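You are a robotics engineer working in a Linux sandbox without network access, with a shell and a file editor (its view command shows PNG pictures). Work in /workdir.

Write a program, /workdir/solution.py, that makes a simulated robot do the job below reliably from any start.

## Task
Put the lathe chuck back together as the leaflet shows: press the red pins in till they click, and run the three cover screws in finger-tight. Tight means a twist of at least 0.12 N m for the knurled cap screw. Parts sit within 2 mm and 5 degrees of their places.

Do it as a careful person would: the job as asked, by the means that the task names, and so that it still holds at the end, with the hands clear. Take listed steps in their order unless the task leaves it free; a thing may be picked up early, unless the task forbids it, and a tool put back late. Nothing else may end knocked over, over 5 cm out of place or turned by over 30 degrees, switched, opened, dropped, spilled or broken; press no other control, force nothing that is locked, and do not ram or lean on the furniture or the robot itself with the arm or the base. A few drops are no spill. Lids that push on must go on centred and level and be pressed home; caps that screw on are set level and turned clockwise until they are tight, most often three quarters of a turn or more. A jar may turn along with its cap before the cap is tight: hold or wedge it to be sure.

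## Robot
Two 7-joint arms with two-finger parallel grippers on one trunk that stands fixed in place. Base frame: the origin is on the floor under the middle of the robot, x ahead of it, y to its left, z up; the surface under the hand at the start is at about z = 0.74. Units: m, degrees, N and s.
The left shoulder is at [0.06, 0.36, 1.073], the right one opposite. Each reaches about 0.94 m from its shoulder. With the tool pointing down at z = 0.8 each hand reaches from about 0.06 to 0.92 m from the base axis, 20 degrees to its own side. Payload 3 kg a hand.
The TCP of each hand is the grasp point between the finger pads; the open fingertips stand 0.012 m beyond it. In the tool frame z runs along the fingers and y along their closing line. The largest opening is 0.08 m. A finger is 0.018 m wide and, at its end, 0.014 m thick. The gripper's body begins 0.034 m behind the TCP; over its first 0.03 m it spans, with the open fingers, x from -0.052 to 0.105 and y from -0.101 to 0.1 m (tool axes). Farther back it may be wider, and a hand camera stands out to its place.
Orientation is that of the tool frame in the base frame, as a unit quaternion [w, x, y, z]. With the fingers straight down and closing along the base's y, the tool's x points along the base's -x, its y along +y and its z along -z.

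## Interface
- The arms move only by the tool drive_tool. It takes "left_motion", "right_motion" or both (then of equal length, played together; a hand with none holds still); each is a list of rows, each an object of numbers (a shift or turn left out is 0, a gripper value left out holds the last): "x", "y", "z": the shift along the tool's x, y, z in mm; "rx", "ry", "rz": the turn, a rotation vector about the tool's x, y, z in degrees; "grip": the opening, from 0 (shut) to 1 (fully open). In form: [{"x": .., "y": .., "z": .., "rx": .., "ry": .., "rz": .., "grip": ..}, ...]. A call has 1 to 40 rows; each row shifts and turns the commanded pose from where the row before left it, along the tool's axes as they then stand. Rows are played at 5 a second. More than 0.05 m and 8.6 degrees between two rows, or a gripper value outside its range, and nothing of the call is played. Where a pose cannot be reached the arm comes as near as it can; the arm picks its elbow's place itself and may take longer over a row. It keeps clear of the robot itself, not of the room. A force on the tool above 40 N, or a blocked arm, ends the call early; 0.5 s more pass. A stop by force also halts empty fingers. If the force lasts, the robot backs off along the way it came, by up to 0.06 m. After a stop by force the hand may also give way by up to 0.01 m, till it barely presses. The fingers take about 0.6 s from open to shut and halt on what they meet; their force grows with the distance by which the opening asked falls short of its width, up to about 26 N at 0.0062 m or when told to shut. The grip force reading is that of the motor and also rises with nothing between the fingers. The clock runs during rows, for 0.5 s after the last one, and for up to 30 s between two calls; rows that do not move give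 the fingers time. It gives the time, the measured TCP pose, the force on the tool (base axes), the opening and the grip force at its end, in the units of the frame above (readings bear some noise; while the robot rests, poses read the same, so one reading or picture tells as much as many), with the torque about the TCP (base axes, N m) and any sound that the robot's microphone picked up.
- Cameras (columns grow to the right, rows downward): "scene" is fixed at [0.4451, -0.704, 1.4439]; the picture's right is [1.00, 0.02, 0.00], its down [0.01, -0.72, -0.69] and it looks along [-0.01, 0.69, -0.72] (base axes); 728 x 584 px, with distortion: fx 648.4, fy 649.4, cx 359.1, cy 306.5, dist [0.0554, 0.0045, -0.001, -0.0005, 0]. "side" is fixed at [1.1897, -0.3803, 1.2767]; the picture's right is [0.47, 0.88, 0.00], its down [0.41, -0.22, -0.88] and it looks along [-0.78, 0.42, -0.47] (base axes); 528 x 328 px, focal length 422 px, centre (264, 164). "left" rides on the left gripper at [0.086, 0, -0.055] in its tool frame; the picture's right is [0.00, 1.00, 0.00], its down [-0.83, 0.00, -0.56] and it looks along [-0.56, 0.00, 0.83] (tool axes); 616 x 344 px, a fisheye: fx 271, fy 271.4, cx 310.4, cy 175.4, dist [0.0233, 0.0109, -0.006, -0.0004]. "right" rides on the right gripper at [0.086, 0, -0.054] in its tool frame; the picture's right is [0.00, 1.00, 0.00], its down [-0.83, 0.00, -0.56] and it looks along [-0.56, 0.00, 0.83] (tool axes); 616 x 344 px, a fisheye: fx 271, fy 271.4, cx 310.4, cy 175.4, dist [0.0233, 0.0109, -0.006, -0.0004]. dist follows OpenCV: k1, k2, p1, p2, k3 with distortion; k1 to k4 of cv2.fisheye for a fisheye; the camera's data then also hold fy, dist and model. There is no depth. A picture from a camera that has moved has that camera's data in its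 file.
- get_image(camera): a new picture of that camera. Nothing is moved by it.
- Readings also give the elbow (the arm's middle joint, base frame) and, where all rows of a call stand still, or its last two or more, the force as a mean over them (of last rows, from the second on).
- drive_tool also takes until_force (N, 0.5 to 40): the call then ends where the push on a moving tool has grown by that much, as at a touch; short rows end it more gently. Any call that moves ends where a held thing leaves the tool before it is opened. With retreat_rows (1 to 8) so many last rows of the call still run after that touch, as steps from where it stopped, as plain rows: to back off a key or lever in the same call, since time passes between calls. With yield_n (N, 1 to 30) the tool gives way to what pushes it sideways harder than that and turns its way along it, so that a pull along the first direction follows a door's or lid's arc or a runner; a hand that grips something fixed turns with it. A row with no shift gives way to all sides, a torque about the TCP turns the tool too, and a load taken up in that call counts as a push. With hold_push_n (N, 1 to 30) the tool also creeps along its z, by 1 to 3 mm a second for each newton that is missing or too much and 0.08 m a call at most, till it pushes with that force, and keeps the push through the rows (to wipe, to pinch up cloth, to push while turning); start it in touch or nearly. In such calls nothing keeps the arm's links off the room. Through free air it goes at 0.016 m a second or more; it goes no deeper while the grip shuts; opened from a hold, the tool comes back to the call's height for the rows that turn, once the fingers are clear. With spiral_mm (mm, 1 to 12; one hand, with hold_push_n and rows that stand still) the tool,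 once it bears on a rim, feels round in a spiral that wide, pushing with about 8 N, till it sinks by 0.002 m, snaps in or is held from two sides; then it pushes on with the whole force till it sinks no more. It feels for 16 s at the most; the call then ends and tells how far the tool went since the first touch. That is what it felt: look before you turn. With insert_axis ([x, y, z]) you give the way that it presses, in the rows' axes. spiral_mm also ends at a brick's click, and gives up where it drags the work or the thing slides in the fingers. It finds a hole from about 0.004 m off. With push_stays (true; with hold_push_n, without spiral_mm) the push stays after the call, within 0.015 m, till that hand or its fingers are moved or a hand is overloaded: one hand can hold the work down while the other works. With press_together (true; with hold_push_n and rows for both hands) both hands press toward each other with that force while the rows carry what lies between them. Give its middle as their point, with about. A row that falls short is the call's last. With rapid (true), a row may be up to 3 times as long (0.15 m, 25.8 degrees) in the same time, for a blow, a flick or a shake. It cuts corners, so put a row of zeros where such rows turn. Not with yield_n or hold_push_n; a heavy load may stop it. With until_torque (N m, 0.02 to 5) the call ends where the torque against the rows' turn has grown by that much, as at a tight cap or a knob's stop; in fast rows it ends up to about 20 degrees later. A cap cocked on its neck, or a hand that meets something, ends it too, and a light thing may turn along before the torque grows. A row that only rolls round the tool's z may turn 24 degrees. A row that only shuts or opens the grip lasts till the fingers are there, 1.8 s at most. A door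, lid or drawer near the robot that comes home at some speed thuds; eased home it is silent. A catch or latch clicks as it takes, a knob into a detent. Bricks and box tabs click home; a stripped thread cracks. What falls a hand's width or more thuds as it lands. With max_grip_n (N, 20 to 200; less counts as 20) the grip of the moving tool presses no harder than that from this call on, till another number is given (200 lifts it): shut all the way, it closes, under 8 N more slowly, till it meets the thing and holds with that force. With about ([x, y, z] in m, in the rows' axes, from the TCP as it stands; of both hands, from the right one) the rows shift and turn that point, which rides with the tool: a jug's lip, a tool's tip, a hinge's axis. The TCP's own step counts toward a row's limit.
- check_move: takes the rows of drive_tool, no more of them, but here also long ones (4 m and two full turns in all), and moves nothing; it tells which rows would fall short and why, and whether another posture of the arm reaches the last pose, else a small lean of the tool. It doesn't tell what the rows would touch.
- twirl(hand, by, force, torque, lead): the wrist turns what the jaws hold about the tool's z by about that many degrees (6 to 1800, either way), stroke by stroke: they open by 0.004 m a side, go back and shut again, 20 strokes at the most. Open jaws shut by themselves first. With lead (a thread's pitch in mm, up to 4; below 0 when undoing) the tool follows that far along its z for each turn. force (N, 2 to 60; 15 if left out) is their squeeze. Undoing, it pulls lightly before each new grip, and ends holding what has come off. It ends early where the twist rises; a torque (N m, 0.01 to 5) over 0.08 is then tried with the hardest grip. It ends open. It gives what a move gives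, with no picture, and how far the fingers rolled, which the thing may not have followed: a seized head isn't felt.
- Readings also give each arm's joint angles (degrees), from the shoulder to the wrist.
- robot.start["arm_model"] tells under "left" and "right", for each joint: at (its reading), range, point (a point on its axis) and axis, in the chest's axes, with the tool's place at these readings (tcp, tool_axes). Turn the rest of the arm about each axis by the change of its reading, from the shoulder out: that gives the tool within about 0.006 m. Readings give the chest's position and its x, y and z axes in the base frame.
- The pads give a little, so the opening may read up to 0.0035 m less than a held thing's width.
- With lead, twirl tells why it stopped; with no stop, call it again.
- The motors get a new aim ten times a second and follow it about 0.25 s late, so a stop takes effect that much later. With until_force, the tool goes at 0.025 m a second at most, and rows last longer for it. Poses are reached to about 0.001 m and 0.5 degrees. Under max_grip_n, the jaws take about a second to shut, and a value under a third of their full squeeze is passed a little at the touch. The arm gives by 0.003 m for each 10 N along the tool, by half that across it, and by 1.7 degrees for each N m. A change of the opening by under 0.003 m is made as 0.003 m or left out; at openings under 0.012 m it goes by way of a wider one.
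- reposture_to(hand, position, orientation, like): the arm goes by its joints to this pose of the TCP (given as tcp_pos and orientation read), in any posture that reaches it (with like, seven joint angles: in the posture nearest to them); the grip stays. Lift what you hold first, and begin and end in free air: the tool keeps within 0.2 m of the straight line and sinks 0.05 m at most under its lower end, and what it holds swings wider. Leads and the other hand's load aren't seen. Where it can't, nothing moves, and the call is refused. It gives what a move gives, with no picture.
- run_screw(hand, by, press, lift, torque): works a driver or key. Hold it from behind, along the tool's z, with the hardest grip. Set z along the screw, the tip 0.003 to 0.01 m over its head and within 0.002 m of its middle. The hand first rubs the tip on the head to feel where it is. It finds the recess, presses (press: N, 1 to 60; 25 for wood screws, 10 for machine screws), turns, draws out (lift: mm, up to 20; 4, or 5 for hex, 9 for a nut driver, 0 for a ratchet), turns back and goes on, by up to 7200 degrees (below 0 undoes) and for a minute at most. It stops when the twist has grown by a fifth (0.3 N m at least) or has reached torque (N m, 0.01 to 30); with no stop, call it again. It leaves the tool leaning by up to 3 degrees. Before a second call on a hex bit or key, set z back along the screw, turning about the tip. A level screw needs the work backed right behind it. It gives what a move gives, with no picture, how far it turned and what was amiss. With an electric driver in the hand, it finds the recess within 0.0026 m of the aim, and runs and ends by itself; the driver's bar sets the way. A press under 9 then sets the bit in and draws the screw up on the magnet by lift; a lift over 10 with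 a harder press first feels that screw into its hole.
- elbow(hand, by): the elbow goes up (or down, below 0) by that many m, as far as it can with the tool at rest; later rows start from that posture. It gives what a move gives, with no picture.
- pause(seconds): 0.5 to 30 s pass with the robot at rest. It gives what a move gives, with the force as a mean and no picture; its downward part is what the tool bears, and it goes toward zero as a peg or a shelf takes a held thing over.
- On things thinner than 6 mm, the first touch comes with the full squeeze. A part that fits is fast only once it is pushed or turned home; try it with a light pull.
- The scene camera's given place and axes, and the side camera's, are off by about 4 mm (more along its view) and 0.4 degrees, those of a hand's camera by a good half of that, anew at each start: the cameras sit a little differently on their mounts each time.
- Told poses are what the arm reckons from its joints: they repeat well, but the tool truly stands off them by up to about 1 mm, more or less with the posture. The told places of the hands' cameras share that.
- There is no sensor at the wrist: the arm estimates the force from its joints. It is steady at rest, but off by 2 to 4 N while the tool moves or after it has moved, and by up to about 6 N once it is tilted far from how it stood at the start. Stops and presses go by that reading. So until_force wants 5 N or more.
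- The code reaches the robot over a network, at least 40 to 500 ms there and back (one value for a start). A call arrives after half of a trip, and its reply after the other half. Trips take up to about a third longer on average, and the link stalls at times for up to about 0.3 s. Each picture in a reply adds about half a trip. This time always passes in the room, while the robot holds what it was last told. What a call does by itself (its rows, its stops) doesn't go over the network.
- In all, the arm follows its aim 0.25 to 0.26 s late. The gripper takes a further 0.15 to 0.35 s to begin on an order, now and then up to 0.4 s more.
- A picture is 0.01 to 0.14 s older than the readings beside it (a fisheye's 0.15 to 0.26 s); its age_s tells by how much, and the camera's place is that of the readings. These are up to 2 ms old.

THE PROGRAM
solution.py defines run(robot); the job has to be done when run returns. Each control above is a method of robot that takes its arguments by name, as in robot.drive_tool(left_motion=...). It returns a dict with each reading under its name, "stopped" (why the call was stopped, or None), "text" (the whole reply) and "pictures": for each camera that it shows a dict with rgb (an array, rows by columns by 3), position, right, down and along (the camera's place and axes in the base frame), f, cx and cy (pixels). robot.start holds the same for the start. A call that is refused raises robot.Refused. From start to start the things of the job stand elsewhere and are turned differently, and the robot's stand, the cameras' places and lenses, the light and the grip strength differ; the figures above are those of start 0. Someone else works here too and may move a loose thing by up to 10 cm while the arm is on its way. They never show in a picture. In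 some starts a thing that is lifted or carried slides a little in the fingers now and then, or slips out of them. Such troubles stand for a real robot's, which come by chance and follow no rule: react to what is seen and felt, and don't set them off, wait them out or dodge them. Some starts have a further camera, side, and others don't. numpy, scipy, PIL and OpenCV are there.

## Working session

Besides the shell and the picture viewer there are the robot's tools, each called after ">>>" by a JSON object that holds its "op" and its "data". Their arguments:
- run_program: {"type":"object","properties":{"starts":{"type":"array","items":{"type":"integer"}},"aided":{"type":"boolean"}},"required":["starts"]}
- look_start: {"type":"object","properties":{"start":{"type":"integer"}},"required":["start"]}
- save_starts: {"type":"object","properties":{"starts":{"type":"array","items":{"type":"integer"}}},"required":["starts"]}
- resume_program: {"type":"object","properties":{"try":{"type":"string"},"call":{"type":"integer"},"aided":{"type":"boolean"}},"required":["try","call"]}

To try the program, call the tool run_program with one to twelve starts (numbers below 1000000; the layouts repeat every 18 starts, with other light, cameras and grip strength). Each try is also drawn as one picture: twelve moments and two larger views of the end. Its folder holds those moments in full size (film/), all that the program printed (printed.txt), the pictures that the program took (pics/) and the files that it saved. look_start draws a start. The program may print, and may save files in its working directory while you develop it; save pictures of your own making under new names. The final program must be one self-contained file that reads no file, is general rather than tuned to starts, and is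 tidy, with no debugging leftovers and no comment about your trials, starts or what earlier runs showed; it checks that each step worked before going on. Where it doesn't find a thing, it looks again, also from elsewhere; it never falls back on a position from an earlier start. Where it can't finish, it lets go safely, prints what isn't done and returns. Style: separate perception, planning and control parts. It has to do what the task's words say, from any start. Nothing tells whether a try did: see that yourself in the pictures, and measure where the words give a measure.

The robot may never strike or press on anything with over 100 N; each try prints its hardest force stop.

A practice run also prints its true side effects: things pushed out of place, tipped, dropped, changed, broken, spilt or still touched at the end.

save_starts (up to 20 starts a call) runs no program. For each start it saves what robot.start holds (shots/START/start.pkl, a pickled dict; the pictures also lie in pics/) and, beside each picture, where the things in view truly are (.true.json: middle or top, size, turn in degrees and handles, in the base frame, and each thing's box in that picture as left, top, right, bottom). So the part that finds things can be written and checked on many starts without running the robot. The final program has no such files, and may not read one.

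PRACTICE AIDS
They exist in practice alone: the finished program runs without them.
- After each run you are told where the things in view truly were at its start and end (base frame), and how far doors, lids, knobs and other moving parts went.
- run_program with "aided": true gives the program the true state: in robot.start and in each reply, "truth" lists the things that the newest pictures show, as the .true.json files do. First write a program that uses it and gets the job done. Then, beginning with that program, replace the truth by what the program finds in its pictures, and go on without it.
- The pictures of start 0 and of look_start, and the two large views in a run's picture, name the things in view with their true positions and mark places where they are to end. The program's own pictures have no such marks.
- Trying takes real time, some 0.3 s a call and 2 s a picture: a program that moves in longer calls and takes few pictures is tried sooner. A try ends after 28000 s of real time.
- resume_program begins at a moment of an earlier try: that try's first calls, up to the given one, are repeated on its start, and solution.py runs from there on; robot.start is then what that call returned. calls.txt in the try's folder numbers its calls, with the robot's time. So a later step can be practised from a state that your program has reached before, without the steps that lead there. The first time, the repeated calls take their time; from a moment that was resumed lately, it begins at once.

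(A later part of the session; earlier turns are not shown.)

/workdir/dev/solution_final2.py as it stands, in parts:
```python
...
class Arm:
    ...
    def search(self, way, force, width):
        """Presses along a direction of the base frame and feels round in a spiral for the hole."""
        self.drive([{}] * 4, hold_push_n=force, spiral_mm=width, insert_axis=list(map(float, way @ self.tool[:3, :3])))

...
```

```bash
cd /workdir && for f in $(grep -l "slipped" runs/*/log.txt); do echo "== $f"; grep -B3 "SETBACK.*slipped" $f | cut -c1-230; done 2>/dev/null | head -150
```

```text
== runs/020_start6/log.txt
 223.5  #96 r m7 [ 597.9 -219.8  769.6] F [-1.8 -1.  -0.9] w 29.5 j7 -159 _force=8 
 225.1  #97 r g [ 597.9 -219.7  769.7] F [-2.1  0.2 -0.8] w 16.8 j7 -158  
 226.7  #98 r m4 [ 598.7 -219.4  814.7] F [-0.8 -1.1 -0.4] w 0.0 j7 -159  stopped in row 4 (right hand): the held thing left the tool; the commanded pose is now the measured one
 226.7 SETBACK the pinion slipped out of the fingers
--
 429.8  #181 r g [456.3  47.6 753.7] F [-1.3 -1.8 -1.2] w 20.6 j7 61  
 431.7  #182 r m5 [457.   47.  798.6] F [-0.2 -0.2 -2.1] w 20.6 j7 60  
 434.3  #183 r J [ 530.  -163.8  796.3] F [-0.7 -3.  -1.2] w 0.0 [ 15  24   7 134  -6  22  70]  stopped (right hand): the held thing left the tool; the commanded pose is now the measured one
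 434.3 SETBACK the red pin slipped out of the fingers
--
 678.6  #285 r g [766.2 -71.8 753.9] F [-0.7 -0.8 -1. ] w 11.2 j7 34  
 680.5  #286 r m5 [765.6 -71.9 798.9] F [-1.  -0.7  0.8] w 11.2 j7 34  
 687.2  #287 r J [ 547.9 -240.   798.6] F [-1.1 -1.  -0.2] w 0.0 [   8   23    5  136   -5   22 -154]  stopped (right hand): the held thing left the tool; the commanded pose is now the measured one
 687.2 SETBACK the red pin slipped out of the fingers
== runs/021_start13/log.txt
 965.3  #451 r g [713.8 -19.3 754.6] F [-2.   0.3 -0.3] w 22.4 j7 21  
 967.0  #452 r m4 [713.6 -19.6 799.7] F [-1.4  0.2 -3. ] w 22.4 j7 21  
 970.2  #453 r J [683.  -95.6 813.2] F [-0.8  0.3 -0.3] w 0.0 [ 16  42   7  96  -7  42 -22]  stopped (right hand): the held thing left the tool; the commanded pose is now the measured one
 970.2 SETBACK the screw slipped out of the fingers
== runs/021_start14/log.txt
1191.9  #622 r g [761.6 -36.9 755.9] F [-1.8 -2.   2.1] w 22.5 j7 -25  
1193.3  #623 r m4 [760.8 -37.8 800.6] F [-1.5 -1.2 -1.6] w 22.5 j7 -25  
1195.6  #624 r m5 [760.4 -37.6 878.2] F [-0.1 -1.  -1.6] w 0.0 j7 -25  stopped in row 4 (right hand): the held thing left the tool; the commanded pose is now the measured one
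1195.6 SETBACK the screw slipped out of the fingers
== runs/021_start15/log.txt
1324.8  #603 r m7 [ 649.9 -225.2 1055.2] F [-1.1 -3.8 -3.2] w 21.9 j7 -113  
1328.3  #604 r J [ 399.3 -470.3 1050.2] F [ 0.2 -0.1 -0.8] w 21.9 [ -7 -34 -10 154  -7  60 -12]  
1330.4  #605 l J [ 616.9 -162.6  891.8] F [-4.1  2.1 -0.6] w 0.0 [25 44 20 90 18 30 26]  heard: thud | stopped (left hand): the held thing left the tool; the commanded pose is now the measured one
1330.4 SETBACK the screw slipped out of the fingers
== runs/021_start16/log.txt
 911.4  #368 r m7 [ 513.2 -475.7  758.9] F [0.2 0.1 0.8] w 23.8 j7 26 _force=8 
 912.7  #369 r g [ 512.9 -476.1  759.6] F [ 0.2 -0.3  2. ] w 10.3 j7 26  
 913.6  #370 r m4 [ 512.7 -475.8  781.8] F [1.  0.9 1.9] w 0.0 j7 28  stopped in row 2 (right hand): the held thing left the tool; the commanded pose is now the measured one
 913.6 SETBACK the red pin slipped out of the fingers
== runs/021_start2/log.txt
 370.4 #184 REFUSED reposture_to {'hand': 'right', 'position': [0.56, -0.11, 0.89], 'orientation': [-0.2705980500730984, 0.6532814824381884, -0.6532814824381882, -0.27059805007309856], 'like': [7.47124522063507, 17.769608383492553
 372.1  #185 r m3 [ 445.9 -234.5  949.1] F [-1.3  0.3 -0.4] w 4.8 j7 48  
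 376.0  #186 r J [ 506.6 -158.1  915.2] F [-0.3 -0.6  0. ] w 0.0 [ 17   2  13 148  61   8 -77]  heard: thud | stopped (right hand): the held thing left the tool; the commanded pose is now the measured one
 376.0 SETBACK the red pin slipped out of the fingers
== runs/021_start3/log.txt
 241.5  #125 r m7 [ 432.9 -219.7  769.1] F [ 1.4 -0.3  0.3] w 30.0 j7 -151 _force=8 
 242.7  #126 r g [ 432.8 -219.7  769.2] F [ 1.6 -0.3  0.5] w 16.8 j7 -151  
 244.0  #127 r m5 [ 431.6 -220.   814.5] F [ 1.6 -1.2 -0.7] w 0.0 j7 -155  stopped in row 5 (right hand): the held thing left the tool; the commanded pose is now the measured one
 244.0 SETBACK the pinion slipped out of the fingers
== runs/021_start6/log.txt
 193.4  #84 l m6 [487.6 232.1 753.9] F [-0.2 -1.   1.9] w 72.0 j7 -52 _force=8 
 195.4  #85 l g [486.9 232.1 754.4] F [ 0.  -0.7  1.3] w 50.5 j7 -52  
 197.1  #86 l m4 [487.2 231.9 797.9] F [-0.2 -1.6  0.5] w 0.0 j7 -52  stopped in row 4 (left hand): the held thing left the tool; the commanded pose is now the measured one
 197.1 SETBACK the thrust ring slipped out of the fingers
--
1550.3  #695 r m7 [ 520.4 -247.5  752.6] F [-1.9 -1.3 -1.3] w 20.3 j7 45 _force=8 
1551.7  #696 r g [ 520.3 -247.5  752.7] F [-1.3 -0.2 -1.3] w 6.6 j7 46  
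1553.5  #697 r m5 [ 520.  -248.7  798.4] F [-1.3  1.3 -1.2] w 0.0 j7 44  stopped in row 5 (right hand): the held thing left the tool; the commanded pose is now the measured one
1553.5 SETBACK the screw slipped out of the fingers
== runs/022_start1801/log.txt
 104.6  #56 l m5 [670.3 182.1 799.4] F [-1.5  0.6 -0.1] w 41.2 j7 -114  stopped in row 5 (left hand): the held thing left the tool; the commanded pose is now the measured one
 104.6 SETBACK a move of the left hand was stopped: stopped in row 5 (left hand): the held thing left the tool; the commanded pose is now the measured one
 110.2  #57 l J [605.1 297.9 798.3] F [-0.5  1.6  0.2] w 0.0 [  8  28  -1 127   2  26  65]  
 110.2 SETBACK the thrust ring slipped out of the fingers
== runs/022_start1805/log.txt
 621.4  #342 l m5 [476.  321.3 809.2] F [ 1.6 -0.1  0.6] w 18.4 j7 35  stopped in row 5 (left hand): the held thing left the tool; the commanded pose is now the measured one
 621.4 SETBACK a move of the left hand was stopped: stopped in row 5 (left hand): the held thing left the tool; the commanded pose is now the measured one
 623.0  #343 l J [514.8 247.4 806.2] F [-0.7  0.5 -0.2] w 0.0 [ 11  18   3 143  -2  19  46]  
 623.0 SETBACK the cover slipped out of the fingers
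--
 906.8  #498 r g [ 307.8 -329.3  756.6] F [ 0.1  0.2 -0.5] w 15.8 j7 1  
 908.1  #499 r m4 [ 307.2 -329.2  801.2] F [ 0.2  1.1 -1. ] w 15.8 j7 3  
 910.7  #500 r J [ 441.6 -321.2  798.7] F [ 1.   0.  -1.9] w 0.0 [  1  27  -1 128  14  69  10]  stopped (right hand): the held thing left the tool; the commanded pose is now the measured one
 910.7 SETBACK the screw slipped out of the fingers
== runs/022_start1807/log.txt
 116.3  #54 l J [348.7 104.4 850.3] F [1.  2.7 1. ] w 33.6 [  16    1   25  159    0   20 -139]  heard: thud | stopped (left hand): the held thing left the tool; the commanded pose is now the measured one
 116.3 SETBACK a move of the left hand was stopped: stopped (left hand): the held thing left the tool; the commanded pose is now the measured one
 118.5  #55 l J [528.  232.5 798.6] F [ 0.3 -0.1  0.6] w 0.0 [   9   21    6  139   -6   20 -161]  
 118.5 SETBACK the thrust ring slipped out of the fingers
== runs/022_start1812/log.txt
 178.5  #99 r m6 [ 585.8 -193.6  769.3] F [0.8 0.8 0.5] w 29.7 j7 20 _force=8 
 179.7  #100 r g [ 585.9 -193.5  769.3] F [0.6 1.3 0.8] w 16.8 j7 20  
 181.1  #101 r m5 [ 585.9 -193.1  812.9] F [ 0.7 -0.1  0.5] w 0.0 j7 19  stopped in row 4 (right hand): the held thing left the tool; the commanded pose is now the measured one
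 181.1 SETBACK the pinion slipped out of the fingers
--
 375.0  #212 r g [ 525.4 -242.1  758.3] F [ 0.1 -0.5  1.1] w 16.8 j7 -102  
 376.4  #213 r m4 [ 525.1 -241.   803.2] F [ 1.8  0.7 -1.7] w 16.8 j7 -101  
 380.7  #214 r J [742.3  92.6 852. ] F [-0.4  0.2 -0.5] w 0.0 [29 76 10 28 -3 72 28]  stopped (right hand): the held thing left the tool; the commanded pose is now the measured one
 380.7 SETBACK the pinion slipped out of the fingers
--
 866.5  #467 r g [ 826.1 -145.7  753.3] F [0.2 1.1 1.6] w 11.4 j7 25  
 867.9  #468 r m4 [ 825.6 -145.   798.1] F [ 0.9 -0.2  2.2] w 11.4 j7 26  
 871.3  #469 r J [ 768.  -164.   797.2] F [-1.3  0.1  0.9] w 0.0 [ 12  54   5  77  -4  49 -28]  stopped (right hand): the held thing left the tool; the commanded pose is now the measured one
 871.3 SETBACK the red pin slipped out of the fingers
== runs/022_start1816/log.txt
1080.3  #531 r g [ 633.7 -195.6  753.4] F [0.2 1.  1.2] w 6.6 j7 49  
1081.9  #532 r m4 [ 633.6 -196.2  798.2] F [-1.3  1.1 -1.7] w 6.6 j7 49  
1085.1  #533 r J [ 617.3 -206.8  816.7] F [-0.9  0.4 -1.6] w 0.0 [ 23  27  -7 129   4  11   9]  stopped (right hand): the held thing left the tool; the commanded pose is now the measured one
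1085.1 SETBACK the screw slipped out of the fingers
== runs/029_start3602/log.txt
  63.5  #32 l m5 [499.1 327.7 808. ] F [-0.4 -0.6 -1.9] w 53.7 j7 -54  
  66.7  #33 l J [521.   49.7 901.9] F [ 0.3 -0.6 -2.2] w 53.7 [ 20  16  14 126  -5  39  37]  
  68.2  #34 l m3 [520.2  50.9 851.7] F [0.9 0.2 0.1] w 31.5 j7 40  stopped in row 3 (left hand): the held thing left the tool; the commanded pose is now the measured one
  68.2 SETBACK the cover slipped out of the fingers
== runs/030_start3604/log.txt
 510.7  #252 r g [ 501.  -412.9  753.3] F [-2.2  0.7 -1.9] w 4.9 j7 -89  
 512.3  #253 r m4 [ 500.8 -413.   798.1] F [-1.2  0.  -2.6] w 4.9 j7 -87  
 515.0  #254 r J [ 529.5 -323.8  819.7] F [ 0.2  2.4 -1.9] w 0.0 [  -3   16    6  141   44   25 -119]  stopped (right hand): the held thing left the tool; the commanded pose is now the measured one
 515.0 SETBACK the red pin slipped out of the fingers
== runs/031_start3601/log.txt
 667.4  #359 l g [566.6 298.6 754. ] F [ 1.7 -0.9 -0.5] w 6.7 j7 -140  
 668.8  #360 l m4 [566.6 298.9 798.4] F [ 1.1 -1.  -0.4] w 6.7 j7 -142  
 671.0  #361 l J [593.5 289.2 820. ] F [0.6 0.1 0.2] w 0.0 [   1   26    3  122   23   43 -136]  stopped (left hand): the held thing left the tool; the commanded pose is now the measured one
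 671.0 SETBACK the screw slipped out of the fingers
--
 726.5  #385 l g [554.1 208.  758.1] F [ 0.2 -0.2  1.1] w 14.9 j7 29  
 728.1  #386 l m5 [554.7 208.  803.8] F [ 0.1  0.3 -0.9] w 14.9 j7 34  
 730.8  #387 l J [554.  209.1 804.7] F [ 1.2  0.  -0.2] w 0.0 [  1  27   7 129  69  44  36]  stopped (left hand): the held thing left the tool; the commanded pose is now the measured one
 730.8 SETBACK the screw slipped out of the fingers
--
 804.3  #413 l g [578.  286.6 754.3] F [ 1.6 -1.8  1. ] w 15.5 j7 -140  
 805.9  #414 l m5 [577.8 285.9 799.4] F [ 0.4 -2.   0.4] w 15.5 j7 -140  
 810.2  #415 l J [568.8 297.  801.5] F [ 1.5 -1.  -0.7] w 0.0 [ 19  27 -10 124  -9  43 -31]  stopped (left hand): the held thing left the tool; the commanded pose is now the measured one
 810.2 SETBACK the screw slipped out of the fingers
--
 876.0  #444 l m6 [534.4 302.8 757. ] F [ 0.9 -0.7  0. ] w 27.3 j7 -136 _force=8 
 877.2  #445 l g [534.3 302.9 757. ] F [ 0.8 -0.8  0. ] w 15.1 j7 -136  
 878.4  #446 l m4 [535.2 302.3 802. ] F [ 1.6 -1.   0.1] w 0.0 j7 -138  stopped in row 4 (left hand): the held thing left the tool; the commanded pose is now the measured one
 878.4 SETBACK the screw slipped out of the fingers
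== runs/031_start3605/log.txt
 590.2  #312 l m7 [ 470.5  145.4 1055.3] F [ 1.  -1.   1.1] w 21.7 j7 -112  
 593.4  #313 l J [ 399.6  470.3 1049.8] F [ 0.1 -0.9 -0.4] w 21.7 [ -7 -33 -10 154  -6  59 -13]  
 595.1  #314 r J [471.5  84.  902.6] F [-1.4 -2.4  0.5] w 0.0 [ 25  20  20 124  76  28 -30]  heard: thud | stopped (right hand): the held thing left the tool; the commanded pose is now the measured one
 595.1 SETBACK the red pin slipped out of the fingers
--
 692.8  #361 l m7 [482.8 195.7 753.9] F [ 0.3 -0.2  0.4] w 18.0 j7 -4 _force=8 
 694.0  #362 l g [482.8 195.7 753.9] F [ 0.2 -0.2  0.3] w 5.0 j7 -4  
 695.5  #363 l m5 [481.9 196.1 799.5] F [ 1.7 -0.2 -1. ] w 0.0 j7 -5  stopped in row 5 (left hand): the held thing left the tool; the commanded pose is now the measured one
 695.5 SETBACK the red pin slipped out of the fingers
--
 783.7 SETBACK the robot refused a move: it found no way there; nothing moved
 783.7 #408 REFUSED reposture_to {'hand': 'left', 'position': [0.47, 0.11, 0.94], 'orientation': [0.2705980500730985, 0.6532814824381883, 0.6532814824381882, -0.27059805007309845], 'like': [13.95509655458962, -0.5532869336774563, 
 785.4  #409 l m4 [462.2 194.6 897.8] F [ 0.2 -1.3 -1.3] w 0.0 j7 51  heard: thud | stopped in row 3 (left hand): the held thing left the tool; the commanded pose is now the measured one
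 785.4 SETBACK the red pin slipped out of the fingers
== runs/031_start3609/log.txt
 331.2  #172 l m4 [634.8 129.9 799.7] F [ 1.2  0.9 -3.2] w 14.5 j7 20  
 333.7  #173 l m3 [634.2 130.8 849.3] F [ 0.2  0.8 -3.6] w 14.5 j7 20  
 336.3  #174 l J [624.  208.3 891.3] F [ 0.3 -0.1 -3.3] w 0.0 [ 15  22   2 115 -11  48 -47]  heard: thud | stopped (left hand): the held thing left the tool; the commanded pose is now the measured one
 336.3 SETBACK the red pin slipped out of the fingers
== runs/034_start3/log.txt
 153.7  #78 l m4 [302.6  58.2 798.9] F [-3.6 -0.9 -0.9] w 51.1 j7 18  
 155.2  #79 l m3 [302.9  58.1 823.7] F [-2.  -1.1 -0.6] w 51.1 j7 12  
 156.6  #80 l J [376.2  44.8 841.3] F [-0.3 -2.7  0.5] w 9.4 [ 23  10  20 148 -10  23  33]  stopped (left hand): the held thing left the tool; the commanded pose is now the measured one
 156.6 SETBACK the thrust ring slipped out of the fingers
```

```bash
cd /workdir && sed -n 1,228p src/b_shapes.py | grep -n "BLOCK_\|RAIL\|CRADLE\|PINION =\|PIN =\|SCREW =\|TABLE\|PLATE\|RIM_\|LEAFLET_" | head -40; cat dev/lay.py | head -40; ls runs/036_start10802/pics | sed -n 1,200p | tr '\n' ' '
```

```text
128:TABLE = 740.0
129:RIM_HEIGHT, PLATE_HEIGHT = 70.0, 10.0
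130:PLATE_TOP, CAVITY_FLOOR = PLATE_HEIGHT - RIM_HEIGHT, -36.0
131:RIM_RADIUS, CAVITY_RADIUS, PLATE_RADIUS, HOLE_CIRCLE = 69.3, 50.6, 97.5, 60.0
135:BLOCK_SIZE, BLOCK_STEPS, BLOCK_RISER = (157.0, 210.0), (10.0, 18.0), -7.5
136:CRADLE_PLACES, CRADLE_HEIGHT, RAIL_HEIGHT = (-65, 0, 65), 21.0, 16.3
137:BLOCK_HOLES = vector(*combinations((13, 58.5), CRADLE_PLACES, BLOCK_STEPS[1]))
138:LEAFLET_SIZE = (193.0, 420.0, 265.0)
157:    (x, y), (low, high) = np.array(BLOCK_SIZE) / 2, BLOCK_STEPS
161:        yield line_edges((-x, sign * y, low), (BLOCK_RISER, sign * y, low), sign * Y, 10, BEIGE, low)
162:        yield line_edges((BLOCK_RISER, sign * y, high), (x, sign * y, high), sign * Y, 10, BEIGE, high)
163:    for hole in BLOCK_HOLES:
168:    x, y, height = LEAFLET_SIZE[0] / 2, LEAFLET_SIZE[1] / 2, LEAFLET_SIZE[2]
174:PIN = Rod("red pin", [(-10.7, 0, RED), (-10.7, 5.8, RED), (0, 6.15, RED), (0, 2.85, STEEL), (9.8, 2.85, STEEL),
176:SCREW = Rod("screw", [(-9.9, 0, DARK), (-9.9, 7.95, DARK), (0, 8.1, DARK), (0, 4.65, DARK), (12.8, 4.0, DARK),
179:PINION = Rod("pinion", [(0.3, 0, STEEL), (0.3, 8.8, STEEL), (9, 8.8, STEEL), (9, 4.7, STEEL), (18, 4.7, STEEL),
190:CHUCK = Shape("chuck", [(PLATE_TOP - PLATE_HEIGHT, PLATE_RADIUS, DARK), (PLATE_TOP, PLATE_RADIUS, DARK),
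191:                        (PLATE_TOP, RIM_RADIUS, STEEL), (0, RIM_RADIUS, STEEL), (-0.9, CAVITY_RADIUS, STEEL),
197:              blank=lambda points: level_distance(points, 0) < np.where(points[:, 2] < -30, RIM_RADIUS, HUB_RADIUS) + 1)
import json,glob,sys,numpy as np
def truth(s):
    out=[]
    for f in glob.glob(f'/workdir/shots/{s}/pics/*.true.json'):
        for t in json.load(open(f))['things']:
            if not any(o['name']==t['name'] and np.allclose(o['centre'],t['centre'],atol=.003) for o in out): out.append(t)
    return out
if __name__=='__main__':
    for s in range(18):
        T=truth(s)
        print(s,' | '.join(f"{t['name'].split()[-1][:5]} {t['centre'][0]*1000:.0f},{t['centre'][1]*1000:.0f},{t['centre'][2]*1000:.0f} y{t['yaw']:.0f} t{t['tilt']}" for t in sorted(T,key=lambda t:t['name']) if t['name']!='pinion'))
000_left.json 000_left.png 000_right.json 000_right.png 000_scene.json 000_scene.png 000_side.json 000_side.png 006_left.json 006_left.png 008_left.json 008_left.png 012_right.json 012_right.png 015_right.json 015_right.png 018_right.json 018_right.png 020_right.json 020_right.png 024_left.json 024_left.png 027_left.json 027_left.png 029_left.json 029_left.png 032_left.json 032_left.png 036_left.json 036_left.png 046_left.json 046_left.png 058_left.json 058_left.png 061_left.json 061_left.png 065_left.json 065_left.png 074_left.json 074_left.png 086_right.json 086_right.png 088_right.json 088_right.png 092_right.json 092_right.png 102_right.json 102_right.png 120_right.json 120_right.png 123_right.json 123_right.png 126_right.json 126_right.png 134_right.json 134_right.png 149_right.json 149_right.png 151_right.json 151_right.png 155_right.json 155_right.png 164_left.json 164_left.png 166_left.json 166_left.png 170_right.json 170_right.png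 173_right.json 173_right.png 176_right.json 176_right.png 178_right.json 178_right.png 182_left.json 182_left.png 184_left.json 184_left.png 187_right.json 187_right.png 189_right.json 189_right.png 193_right.json 193_right.png 195_right.json 195_right.png 198_left.json 198_left.png 201_left.json 201_left.png 204_right.json 204_right.png 206_right.json 206_right.png 208_right.json 208_right.png 211_right.json 211_right.png 214_left.json 214_left.png 216_left.json 216_left.png 219_left.json 219_left.png 222_left.json 222_left.png 225_left.json 225_left.png 227_left.json 227_left.png 230_left.json 230_left.png 232_left.json 232_left.png 235_right.json 235_right.png 237_right.json 237_right.png 239_right.json 239_right.png 242_right.json 242_right.png 245_left.json 245_left.png 247_left.json 247_left.png 249_left.json 249_left.png 253_left.json 253_left.png 256_left.json 256_left.png 258_left.json 258_left.png 261_right.json 261_right.png 263_right.json 263_right.png 266_right.json 266_right.png 268_right.json 268_right.png 271_left.json 271_left.png 273_left.json 273_left.png 277_right.json 277_right.png 279_right.json 279_right.png 282_left.json 282_left.png 284_left.json 284_left.png 287_right.json 287_right.png 289_right.json 289_right.png 292_right.json 292_right.png 294_right.json 294_right.png 297_left.json 297_left.png 299_left.json 299_left.png 301_left.json 301_left.png 303_left.json 303_left.png 307_right.json 307_right.png 309_right.json 309_right.png 311_right.json 311_right.png 313_right.json 313_right.png 317_left.json 317_left.png 319_left.json 319_left.png 322_right.json 322_right.png 324_right.json 324_right.png 326_right.json 326_right.png 328_right.json 328_right.png 331_left.json 331_left.png 334_left.json 334_left.png 336_left.json 336_left.png 338_left.json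 338_left.png 341_right.json 341_right.png 
```

View /workdir/runs/036_start10802/film.png

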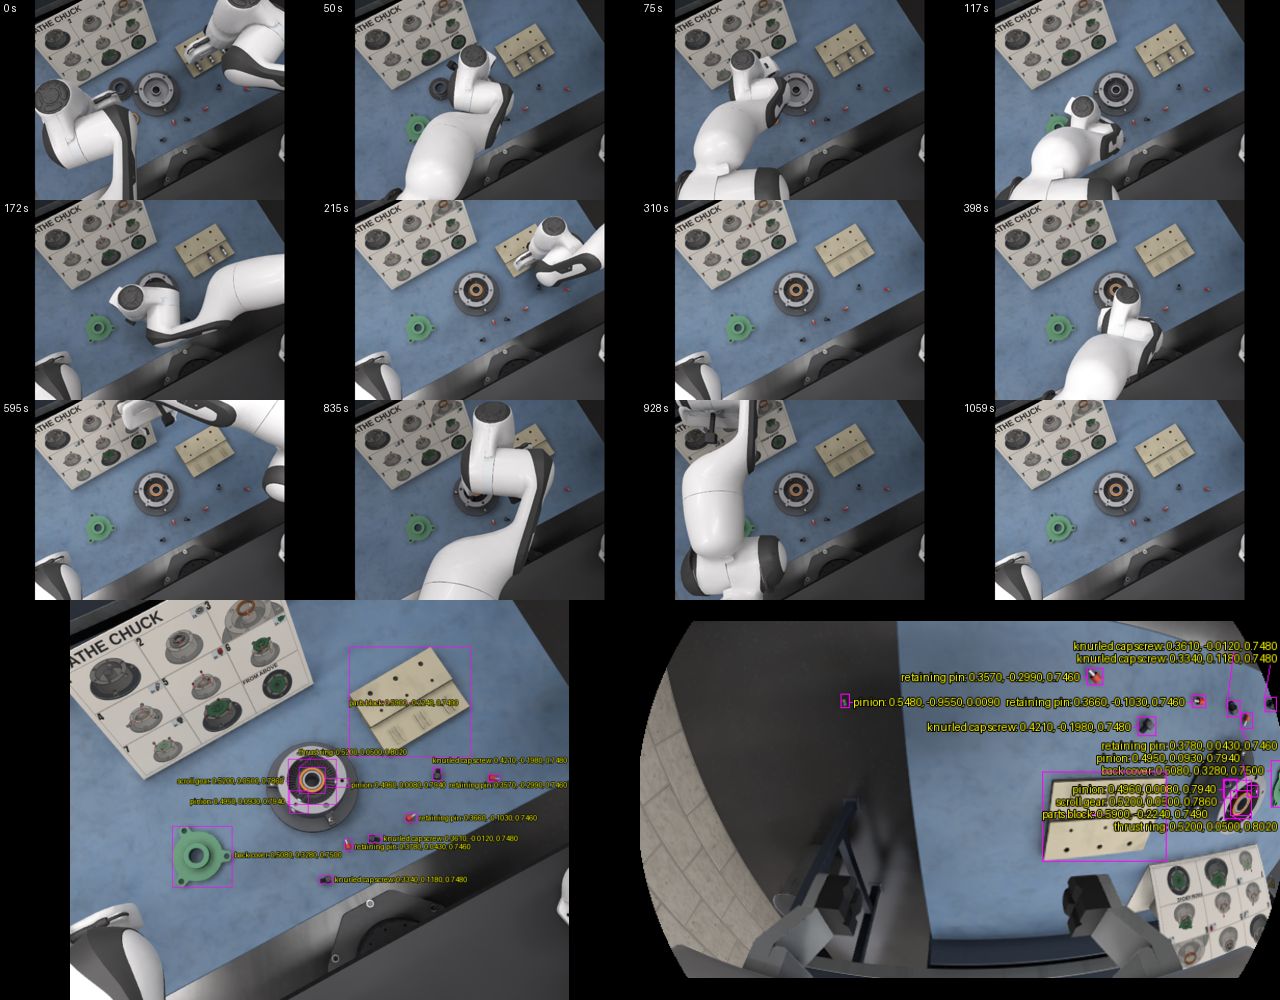

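```bash
cd /workdir && cat > dev/slips.py <<'E'
import re,glob,numpy as np
for f in sorted(glob.glob('/workdir/runs/*/log.txt')):
    L=open(f).read().split('\n')
    for i,l in enumerate(L):
        m=re.search(r'SETBACK the (.*) slipped',l)
        if not m or m.group(1) not in('pinion','red pin','screw'): continue
        name=m.group(1)
        P=lambda s:np.array(re.search(r'\[\s*([-\d.]+)\s+([-\d.]+)\s+([-\d.]+)',s).groups(),float)
        k=i-1
        while ' #' not in L[k] or 'REFUSED' in L[k]: k-=1
        p=P(L[k]); kind=L[k].split()[3]
        k2=k-1
        while ' #' not in L[k2] or 'REFUSED' in L[k2] or L[k2].split()[2]!=L[k].split()[2]: k2-=1
        prev=P(L[k2])
        old=[P(x.split(' at ')[1]) for x in L[:i] if 'FIT' in x and name in x]
        # grips after
        new=[]
        for x in L[i:]:
            if re.search(r'FIT\d+ %s pics \[\d+, \d+\]'%name,x):
                q=P(x.split(' at ')[1]); sc=float(x.split('score')[1].split()[0])
                if sc>.4 and not any(np.linalg.norm(q-n)<25 for n in new): new.append(q)
        print(f.split('/')[-2],name,kind,'from',prev.round(),'at',p.round(),'later seen',[(n.round().astype(int).tolist(),int(np.hypot(*(n-p)[:2]))) for n in new][:5])
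E
python dev/slips.py
```

```text
020_start6 pinion m4 from [ 598. -220.  770.] at [ 599. -219.  815.] later seen []
020_start6 red pin J from [457.  47. 799.] at [ 530. -164.  796.] later seen [([527, -243, 747], 79), ([772, -73, 747], 258), ([521, -179, 747], 17)]
020_start6 red pin J from [766. -72. 799.] at [ 548. -240.  799.] later seen [([521, -179, 747], 66)]
021_start13 screw J from [714. -20. 800.] at [683. -96. 813.] later seen [([711, -63, 748], 43), ([618, -191, 749], 115), ([763, -232, 749], 157), ([642, -232, 749], 142)]
021_start14 screw m5 from [761. -38. 801.] at [760. -38. 878.] later seen [([450, -222, 749], 361)]
021_start15 screw J from [ 650. -168.  904.] at [ 617. -163.  892.] later seen [([554, -194, 748], 70), ([452, -210, 749], 171)]
021_start16 red pin m4 from [ 513. -476.  760.] at [ 513. -476.  782.] later seen [([599, -63, 758], 422), ([489, 3, 816], 479), ([515, -463, 753], 13), ([425, -308, 748], 189), ([483, -106, 813], 371)]
021_start2 red pin J from [ 446. -234.  949.] at [ 507. -158.  915.] later seen [([456, -85, 746], 88), ([460, -235, 746], 89), ([366, -103, 747], 151), ([356, -299, 746], 205)]
021_start3 pinion m5 from [ 433. -220.  769.] at [ 432. -220.  814.] later seen []
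021_start6 screw m5 from [ 520. -248.  753.] at [ 520. -249.  798.] later seen [([529, -263, 748], 16)]
022_start1805 screw J from [ 307. -329.  801.] at [ 442. -321.  799.] later seen [([455, -322, 759], 13), ([590, -397, 748], 166), ([589, -272, 749], 155)]
022_start1812 pinion m5 from [ 586. -194.  769.] at [ 586. -193.  813.] later seen []
022_start1812 pinion J from [ 525. -241.  803.] at [742.  93. 852.] later seen []
022_start1812 red pin J from [ 826. -145.  798.] at [ 768. -164.  797.] later seen [([738, -191, 745], 39)]
022_start1816 screw J from [ 634. -196.  798.] at [ 617. -207.  817.] later seen [([593, -223, 748], 29), ([750, -370, 748], 210)]
030_start3604 red pin J from [ 501. -413.  798.] at [ 530. -324.  820.] later seen [([542, -415, 747], 92)]
031_start3601 screw J from [567. 299. 798.] at [594. 289. 820.] later seen [([576, 285, 751], 17), ([531, 301, 748], 63), ([476, 44, 753], 271), ([533, 332, 752], 74), ([405, -86, 750], 419)]
031_start3601 screw J from [555. 208. 804.] at [554. 209. 805.] later seen [([576, 285, 751], 79), ([531, 301, 748], 94), ([476, 44, 753], 182), ([533, 332, 752], 124), ([405, -86, 750], 330)]
031_start3601 screw J from [578. 286. 799.] at [569. 297. 802.] later seen [([531, 301, 748], 38), ([476, 44, 753], 269), ([533, 332, 752], 50), ([405, -86, 750], 416)]
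031_start3601 screw m4 from [534. 303. 757.] at [535. 302. 802.] later seen [([476, 44, 753], 264), ([533, 332, 752], 29), ([545, 301, 748], 9), ([405, -86, 750], 409)]
031_start3605 red pin J from [470.  88. 903.] at [472.  84. 903.] later seen [([442, 74, 747], 31), ([492, 190, 747], 108), ([442, 221, 752], 140), ([505, 219, 747], 139)]
031_start3605 red pin m5 from [483. 196. 754.] at [482. 196. 800.] later seen [([442, 221, 752], 47), ([472, 200, 747], 10), ([505, 219, 747], 32)]
031_start3605 red pin m4 from [462. 195. 849.] at [462. 195. 898.] later seen [([505, 219, 747], 49)]
031_start3609 red pin J from [634. 131. 849.] at [624. 208. 891.] later seen [([399, 36, 746], 283), ([603, 225, 747], 26), ([566, 294, 747], 103), ([799, -154, 746], 401), ([580, -246, 747], 456)]
035_start16 red pin m4 from [ 490. -102.  827.] at [ 489. -102.  868.] later seen [([408, 2, 744], 132), ([487, -96, 817], 6), ([492, -205, 752], 102), ([437, -224, 747], 133)]
035_start2 pinion J from [ 533. -293.  814.] at [470. -70. 849.] later seen []
```

```bash
cd /workdir && python dev/lay.py | cut -c1-420 | head -18; cat dev/x_drop2.py | head -50; cat src/a_geometry.py | sed -n 1,134p
```

```text
0 cover 561,497,750 y-104 t0 | screw 669,166,748 y59 t90 | screw 357,-34,748 y94 t90 | screw 487,-352,748 y40 t90 | leafl 845,52,873 y-80 t0 | block 427,-188,749 y-77 t0 | pin 571,-294,746 y-95 t90 | pin 684,-2,746 y-132 t90 | pin 640,-72,746 y-151 t90 | gear 609,278,752 y50 t0 | ring 364,267,744 y50 t0
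1 cover 513,383,750 y122 t0 | screw 703,92,748 y94 t90 | screw 405,-85,748 y84 t90 | screw 391,-202,748 y-59 t90 | leafl 872,158,873 y-103 t0 | block 613,-159,749 y-78 t0 | pin 491,-222,746 y-30 t90 | pin 431,70,746 y-166 t90 | pin 394,12,746 y-167 t90 | gear 424,202,752 y-180 t0 | ring 670,181,744 y-40 t0
2 cover 508,328,750 y92 t0 | screw 334,118,748 y76 t90 | screw 361,-12,748 y-131 t90 | screw 421,-198,748 y-36 t90 | leafl 808,155,873 y-86 t0 | block 590,-224,749 y-86 t0 | pin 378,43,746 y-8 t90 | pin 366,-103,746 y-86 t90 | pin 357,-298,746 y-129 t90 | gear 607,175,752 y-33 t0 | ring 468,189,744 y-67 t0
3 cover 433,389,750 y-172 t0 | screw 467,-366,748 y-84 t90 | screw 326,-85,748 y-101 t90 | screw 620,30,748 y-130 t90 | leafl 767,131,873 y-92 t0 | lid 1035,-260,1065 y90 t0 | block 494,-220,749 y-90 t0 | pin 343,-259,746 y-94 t90 | pin 587,-70,746 y143 t90 | pin 312,-150,746 y-56 t90 | gear 558,192,752 y62 t0 | ring 303,59,744 y-169 t0
4 cover 701,335,750 y-33 t0 | screw 382,-191,748 y141 t90 | screw 776,-301,748 y-125 t90 | screw 723,-382,748 y-119 t90 | leafl 836,-14,873 y-92 t0 | block 563,-256,749 y-91 t0 | pin 680,-283,746 y-80 t90 | pin 469,-87,746 y176 t90 | pin 503,-402,746 y-103 t90 | gear 475,141,752 y-11 t0 | ring 390,-46,744 y-42 t0
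5 cover 476,330,750 y-179 t0 | screw 313,-330,748 y-13 t90 | screw 589,-398,747 y28 t72 | screw 675,-242,748 y79 t90 | leafl 707,27,873 y-82 t0 | block 476,-361,749 y-85 t0 | pin 551,-171,746 y-47 t90 | pin 307,-119,746 y-26 t90 | pin 353,-130,746 y165 t90 | gear 325,20,752 y-155 t0 | ring 442,186,744 y-177 t0
6 cover 663,407,750 y126 t0 | screw 741,16,748 y-176 t90 | screw 878,-325,748 y141 t90 | screw 700,-79,748 y57 t90 | leafl 906,-10,873 y-88 t0 | block 660,-222,749 y-92 t0 | pin 457,46,746 y-95 t90 | pin 521,-179,746 y140 t90 | pin 771,-73,746 y-10 t90 | gear 678,209,752 y56 t0 | ring 487,232,744 y-150 t0
7 cover 371,348,750 y-1 t0 | bottl 1035,-310,961 y90 t0 | screw 584,-90,748 y49 t90 | screw 384,-90,748 y41 t90 | screw 578,-140,748 y-51 t90 | leafl 759,119,873 y-95 t0 | lid 1035,-310,1065 y90 t0 | block 456,-241,749 y-88 t0 | pin 428,-73,756 y-101 t90 | pin 476,135,746 y0 t90 | pin 609,53,746 y-157 t90 | gear 568,301,752 y-74 t0 | ring 347,107,744 y-62 t0
8 cover 396,470,750 y-69 t0 | bottl 1035,-210,961 y90 t0 | screw 593,-115,748 y-149 t90 | screw 470,-33,748 y-127 t90 | screw 618,-194,748 y91 t90 | leafl 767,171,873 y-89 t0 | lid 1035,-210,1065 y90 t0 | block 464,-187,749 y-90 t0 | pin 327,23,746 y-71 t90 | pin 584,-71,746 y150 t90 | pin 333,116,746 y-140 t90 | gear 487,280,752 y111 t0 | ring 293,288,744 y-18 t0
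9 cover 513,478,750 y-128 t0 | screw 741,-158,748 y-25 t90 | screw 397,-32,751 y134 t180 | screw 476,-51,752 y0 t124 | leafl 786,207,873 y-90 t0 | block 465,-160,749 y-102 t0 | pin 639,129,746 y-59 t90 | pin 398,37,746 y-154 t90 | pin 798,-153,746 y82 t90 | gear 505,285,752 y5 t0 | ring 371,107,744 y-154 t0
10 cover 583,177,750 y48 t0 | screw 527,-422,748 y36 t90 | screw 470,-127,748 y-122 t90 | screw 640,-107,748 y59 t90 | leafl 818,-11,873 y-81 t0 | block 544,-270,749 y-90 t0 | pin 810,-276,746 y101 t90 | pin 375,29,746 y-119 t90 | pin 415,-276,746 y-154 t90 | gear 387,120,752 y-92 t0 | ring 421,297,744 y-72 t0
11 cover 546,434,750 y170 t0 | screw 370,-67,748 y21 t90 | screw 681,-199,748 y-174 t90 | screw 504,-421,748 y-177 t90 | leafl 782,117,873 y-97 t0 | block 489,-237,749 y-90 t0 | pin 640,-131,746 y-104 t90 | pin 474,-343,756 y-129 t90 | pin 339,-180,746 y157 t90 | gear 439,219,752 y175 t0 | ring 611,138,744 y11 t0
12 cover 519,497,750 y-134 t0 | screw 639,-39,748 y101 t90 | screw 454,-268,748 y-169 t90 | screw 559,-46,748 y122 t90 | leafl 930,135,873 y-80 t0 | block 648,-192,749 y-89 t0 | pin 429,62,746 y-104 t90 | pin 831,-146,746 y-10 t90 | pin 713,-4,746 y37 t90 | gear 513,215,752 y46 t0 | ring 605,358,744 y116 t0
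13 cover 573,445,750 y-163 t0 | screw 424,64,748 y119 t90 | screw 713,-19,748 y-80 t90 | screw 764,-232,748 y-37 t90 | leafl 874,53,873 y-88 t0 | block 503,-215,749 y-71 t0 | pin 525,144,746 y118 t90 | pin 525,-384,746 y-4 t90 | pin 503,-54,746 y-100 t90 | gear 664,167,752 y-47 t0 | ring 408,-16,744 y104 t0
14 cover 620,464,750 y-74 t0 | screw 760,-40,748 y141 t90 | screw 441,101,748 y-127 t90 | screw 708,41,748 y-8 t90 | leafl 864,221,873 y-95 t0 | block 574,-170,749 y-84 t0 | pin 588,17,746 y-166 t90 | pin 463,48,746 y54 t90 | pin 812,-187,746 y74 t90 | gear 642,319,752 y87 t0 | ring 413,272,744 y6 t0
15 cover 544,352,750 y-150 t0 | screw 420,35,748 y133 t90 | screw 707,-92,748 y-90 t90 | screw 532,-185,748 y-129 t90 | block 564,-341,749 y-77 t0 | pin 420,-131,746 y-148 t90 | pin 624,-216,746 y46 t90 | pin 724,-360,746 y-8 t90 | gear 614,106,752 y-73 t0 | ring 397,121,744 y-142 t0
16 cover 539,408,750 y23 t0 | screw 750,-371,748 y-104 t90 | screw 647,-179,748 y47 t90 | screw 341,-344,748 y5 t90 | leafl 821,-74,873 y-94 t0 | block 549,-358,749 y-88 t0 | pin 599,-62,756 y-70 t90 | pin 513,-468,751 y-129 t126 | pin 361,-279,746 y-71 t90 | gear 374,214,752 y164 t0 | ring 440,75,744 y129 t0
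17 cover 489,400,750 y-12 t0 | screw 337,-4,748 y-72 t90 | screw 424,-469,748 y-165 t90 | screw 535,-375,748 y-58 t90 | leafl 756,-36,873 y-97 t0 | block 521,-211,749 y-98 t0 | pin 488,-366,746 y-54 t90 | pin 385,-169,746 y-177 t90 | pin 308,-256,746 y-99 t90 | gear 475,179,752 y161 t0 | ring 343,122,744 y105 t0
# fault injection: the cover (twice) and one rod are let go near their seats
_ch=Job.check_hold; _init=Job.__init__; _left={}; _rng=[None]
def _jinit(self,robot):
    _init(self,robot)
    _rng[0]=r=np.random.default_rng(int(abs(robot.start['left_tcp_pos'][0]*1e4)+robot.start['pictures']['left']['rgb'][::7,::7].sum()))
    _left.update({COVER:[r.uniform(5,30),r.uniform(25,70)],[PINION,PIN,SCREW][r.integers(3)]:[r.uniform(0,30)]})
Job.__init__=_jinit
def _check(self,arm):
    shape=arm.load[0]
    if _left.get(shape):
        d=_left[shape].pop(0); r=_rng[0]; up=r.uniform(8,25)+30*(shape is PINION)
        arm.move(raised(arm.tool,up)); arm.move(frame(origin=d*heading(r.uniform(0,360)))@arm.tool); arm.way_out=[raised(arm.tool,25)]
        print('DROP',shape.name,round(d),round(up)); log('NOTE drop',shape.name,d,up)
        arm.release(shape.width+14); raise Lost('dropped on purpose')
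    _ch(self,arm)
Job.check_hold=_check
"""Reassembles the lathe chuck: scroll gear, thrust ring, three pinions, three pins, cover, three screws.

Lengths are in mm and angles in degrees; poses are 4x4 matrices, and most helpers also take stacks of them.
The parts of this file: geometry, the known shapes, perception, planning, control, and the job itself.
"""
import copy
from collections import Counter, namedtuple
from contextlib import suppress
from itertools import product

import cv2
import numpy as np
from scipy.spatial import cKDTree
from scipy.spatial.transform import Rotation

# ======================================================================================================
# Geometry
# ======================================================================================================

X, Y, Z = np.eye(3)


def unit(v):
    return v / (np.linalg.norm(v, axis=-1, keepdims=True) + 1e-12)


def vector(x=0.0, y=0.0, z=0.0):
    return np.stack(np.broadcast_arrays(x, y, z), -1).astype(float)


def heading(degrees):
    return vector(np.cos(np.radians(degrees)), np.sin(np.radians(degrees)))


def wrap(degrees, period=360.0):
    return (degrees + period / 2) % period - period / 2


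def ramp(value, low, high):
    return np.clip((value - low) / (high - low), 0, 1)


def combinations(*axes):
    """Every combination of the values given, as one flat array for each argument."""
    return [grid.ravel() for grid in np.meshgrid(*axes, indexing="ij")]


def frame(axes=np.eye(3), origin=np.zeros(3)):
    axes, origin = np.asarray(axes, float), np.asarray(origin, float)
    pose = np.zeros(np.broadcast_shapes(axes.shape[:-2], origin.shape[:-1]) + (4, 4))
    pose[..., :3, :3], pose[..., :3, 3], pose[..., 3, 3] = axes, origin, 1
    return pose


def shift(x=0.0, y=0.0, z=0.0):
    return frame(origin=vector(x, y, z))


def turn(axis, degrees):
    angle = np.radians(np.asarray(degrees, float))[..., None, None]
    cross = np.cross(np.eye(3), np.asarray(axis, float)[..., None, :])
    return frame(np.eye(3) + np.sin(angle) * cross + (1 - np.cos(angle)) * cross @ cross)


def motion(six):
    """The pose of a shift and a rotation vector."""
    return frame(turn(unit(six[..., 3:]), np.linalg.norm(six[..., 3:], axis=-1))[..., :3, :3], six[..., :3])


def difference(start, end):
    """The motion from start to end, in the axes of start."""
    step = inverse(start) @ end
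    return np.r_[step[:3, 3], Rotation.from_matrix(step[:3, :3]).as_rotvec(degrees=True)]


def inverse(pose):
    axes = np.swapaxes(pose[..., :3, :3], -1, -2)
    return frame(axes, -(axes @ pose[..., :3, 3:])[..., 0])


def apply(pose, points):
    """Carries points by a pose; a stack of poses gives a stack of point sets."""
    moved = np.atleast_2d(points) @ np.swapaxes(pose[..., :3, :3], -1, -2) + pose[..., None, :3, 3]
    return moved[..., 0, :] if np.ndim(points) == 1 else moved


def place(pose):
    return pose[..., :3, 3]


def axis_of(pose, index=2):
    return pose[..., :3, index]


def yaw_of(pose, index=0):
    return np.degrees(np.arctan2(pose[..., 1, index], pose[..., 0, index]))


def angle_between(a, b):
    return np.degrees(np.arccos(np.clip((unit(a) * unit(b)).sum(-1), -1, 1)))


def level_distance(a, b):
    return np.linalg.norm((np.asarray(a) - b)[..., :2], axis=-1)


def upright(origin, yaw=0.0):
    return frame(origin=origin) @ turn(Z, yaw)


def lying(origin, yaw, rise=0.0):
    """A pose whose z points along yaw and rises by that angle, with x on top."""
    return upright(origin, yaw) @ turn(Y, -np.asarray(rise)) @ frame(np.stack([Z, -Y, X], 1))


def downward(origin, yaw, pitch=0.0):
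    """A tool pose: fingers down, the camera's side towards yaw, the tips swung to that side by pitch."""
    return upright(origin, yaw) @ turn(Y, -np.asarray(pitch)) @ turn(X, 180)


def raised(pose, height):
    return shift(z=height) @ pose


def box_distance(points, low, high):
    beyond = np.maximum(np.subtract(low, points), points - high)
    return np.linalg.norm(np.maximum(beyond, 0), axis=-1) + np.minimum(beyond.max(-1), 0)


def tube_distance(points, bottom, top, outer, inner=-np.inf):
    radial_axial = np.stack([np.hypot(points[..., 0], points[..., 1]), points[..., 2]], -1)
    return box_distance(radial_axial, (inner, bottom), (outer, top))
```

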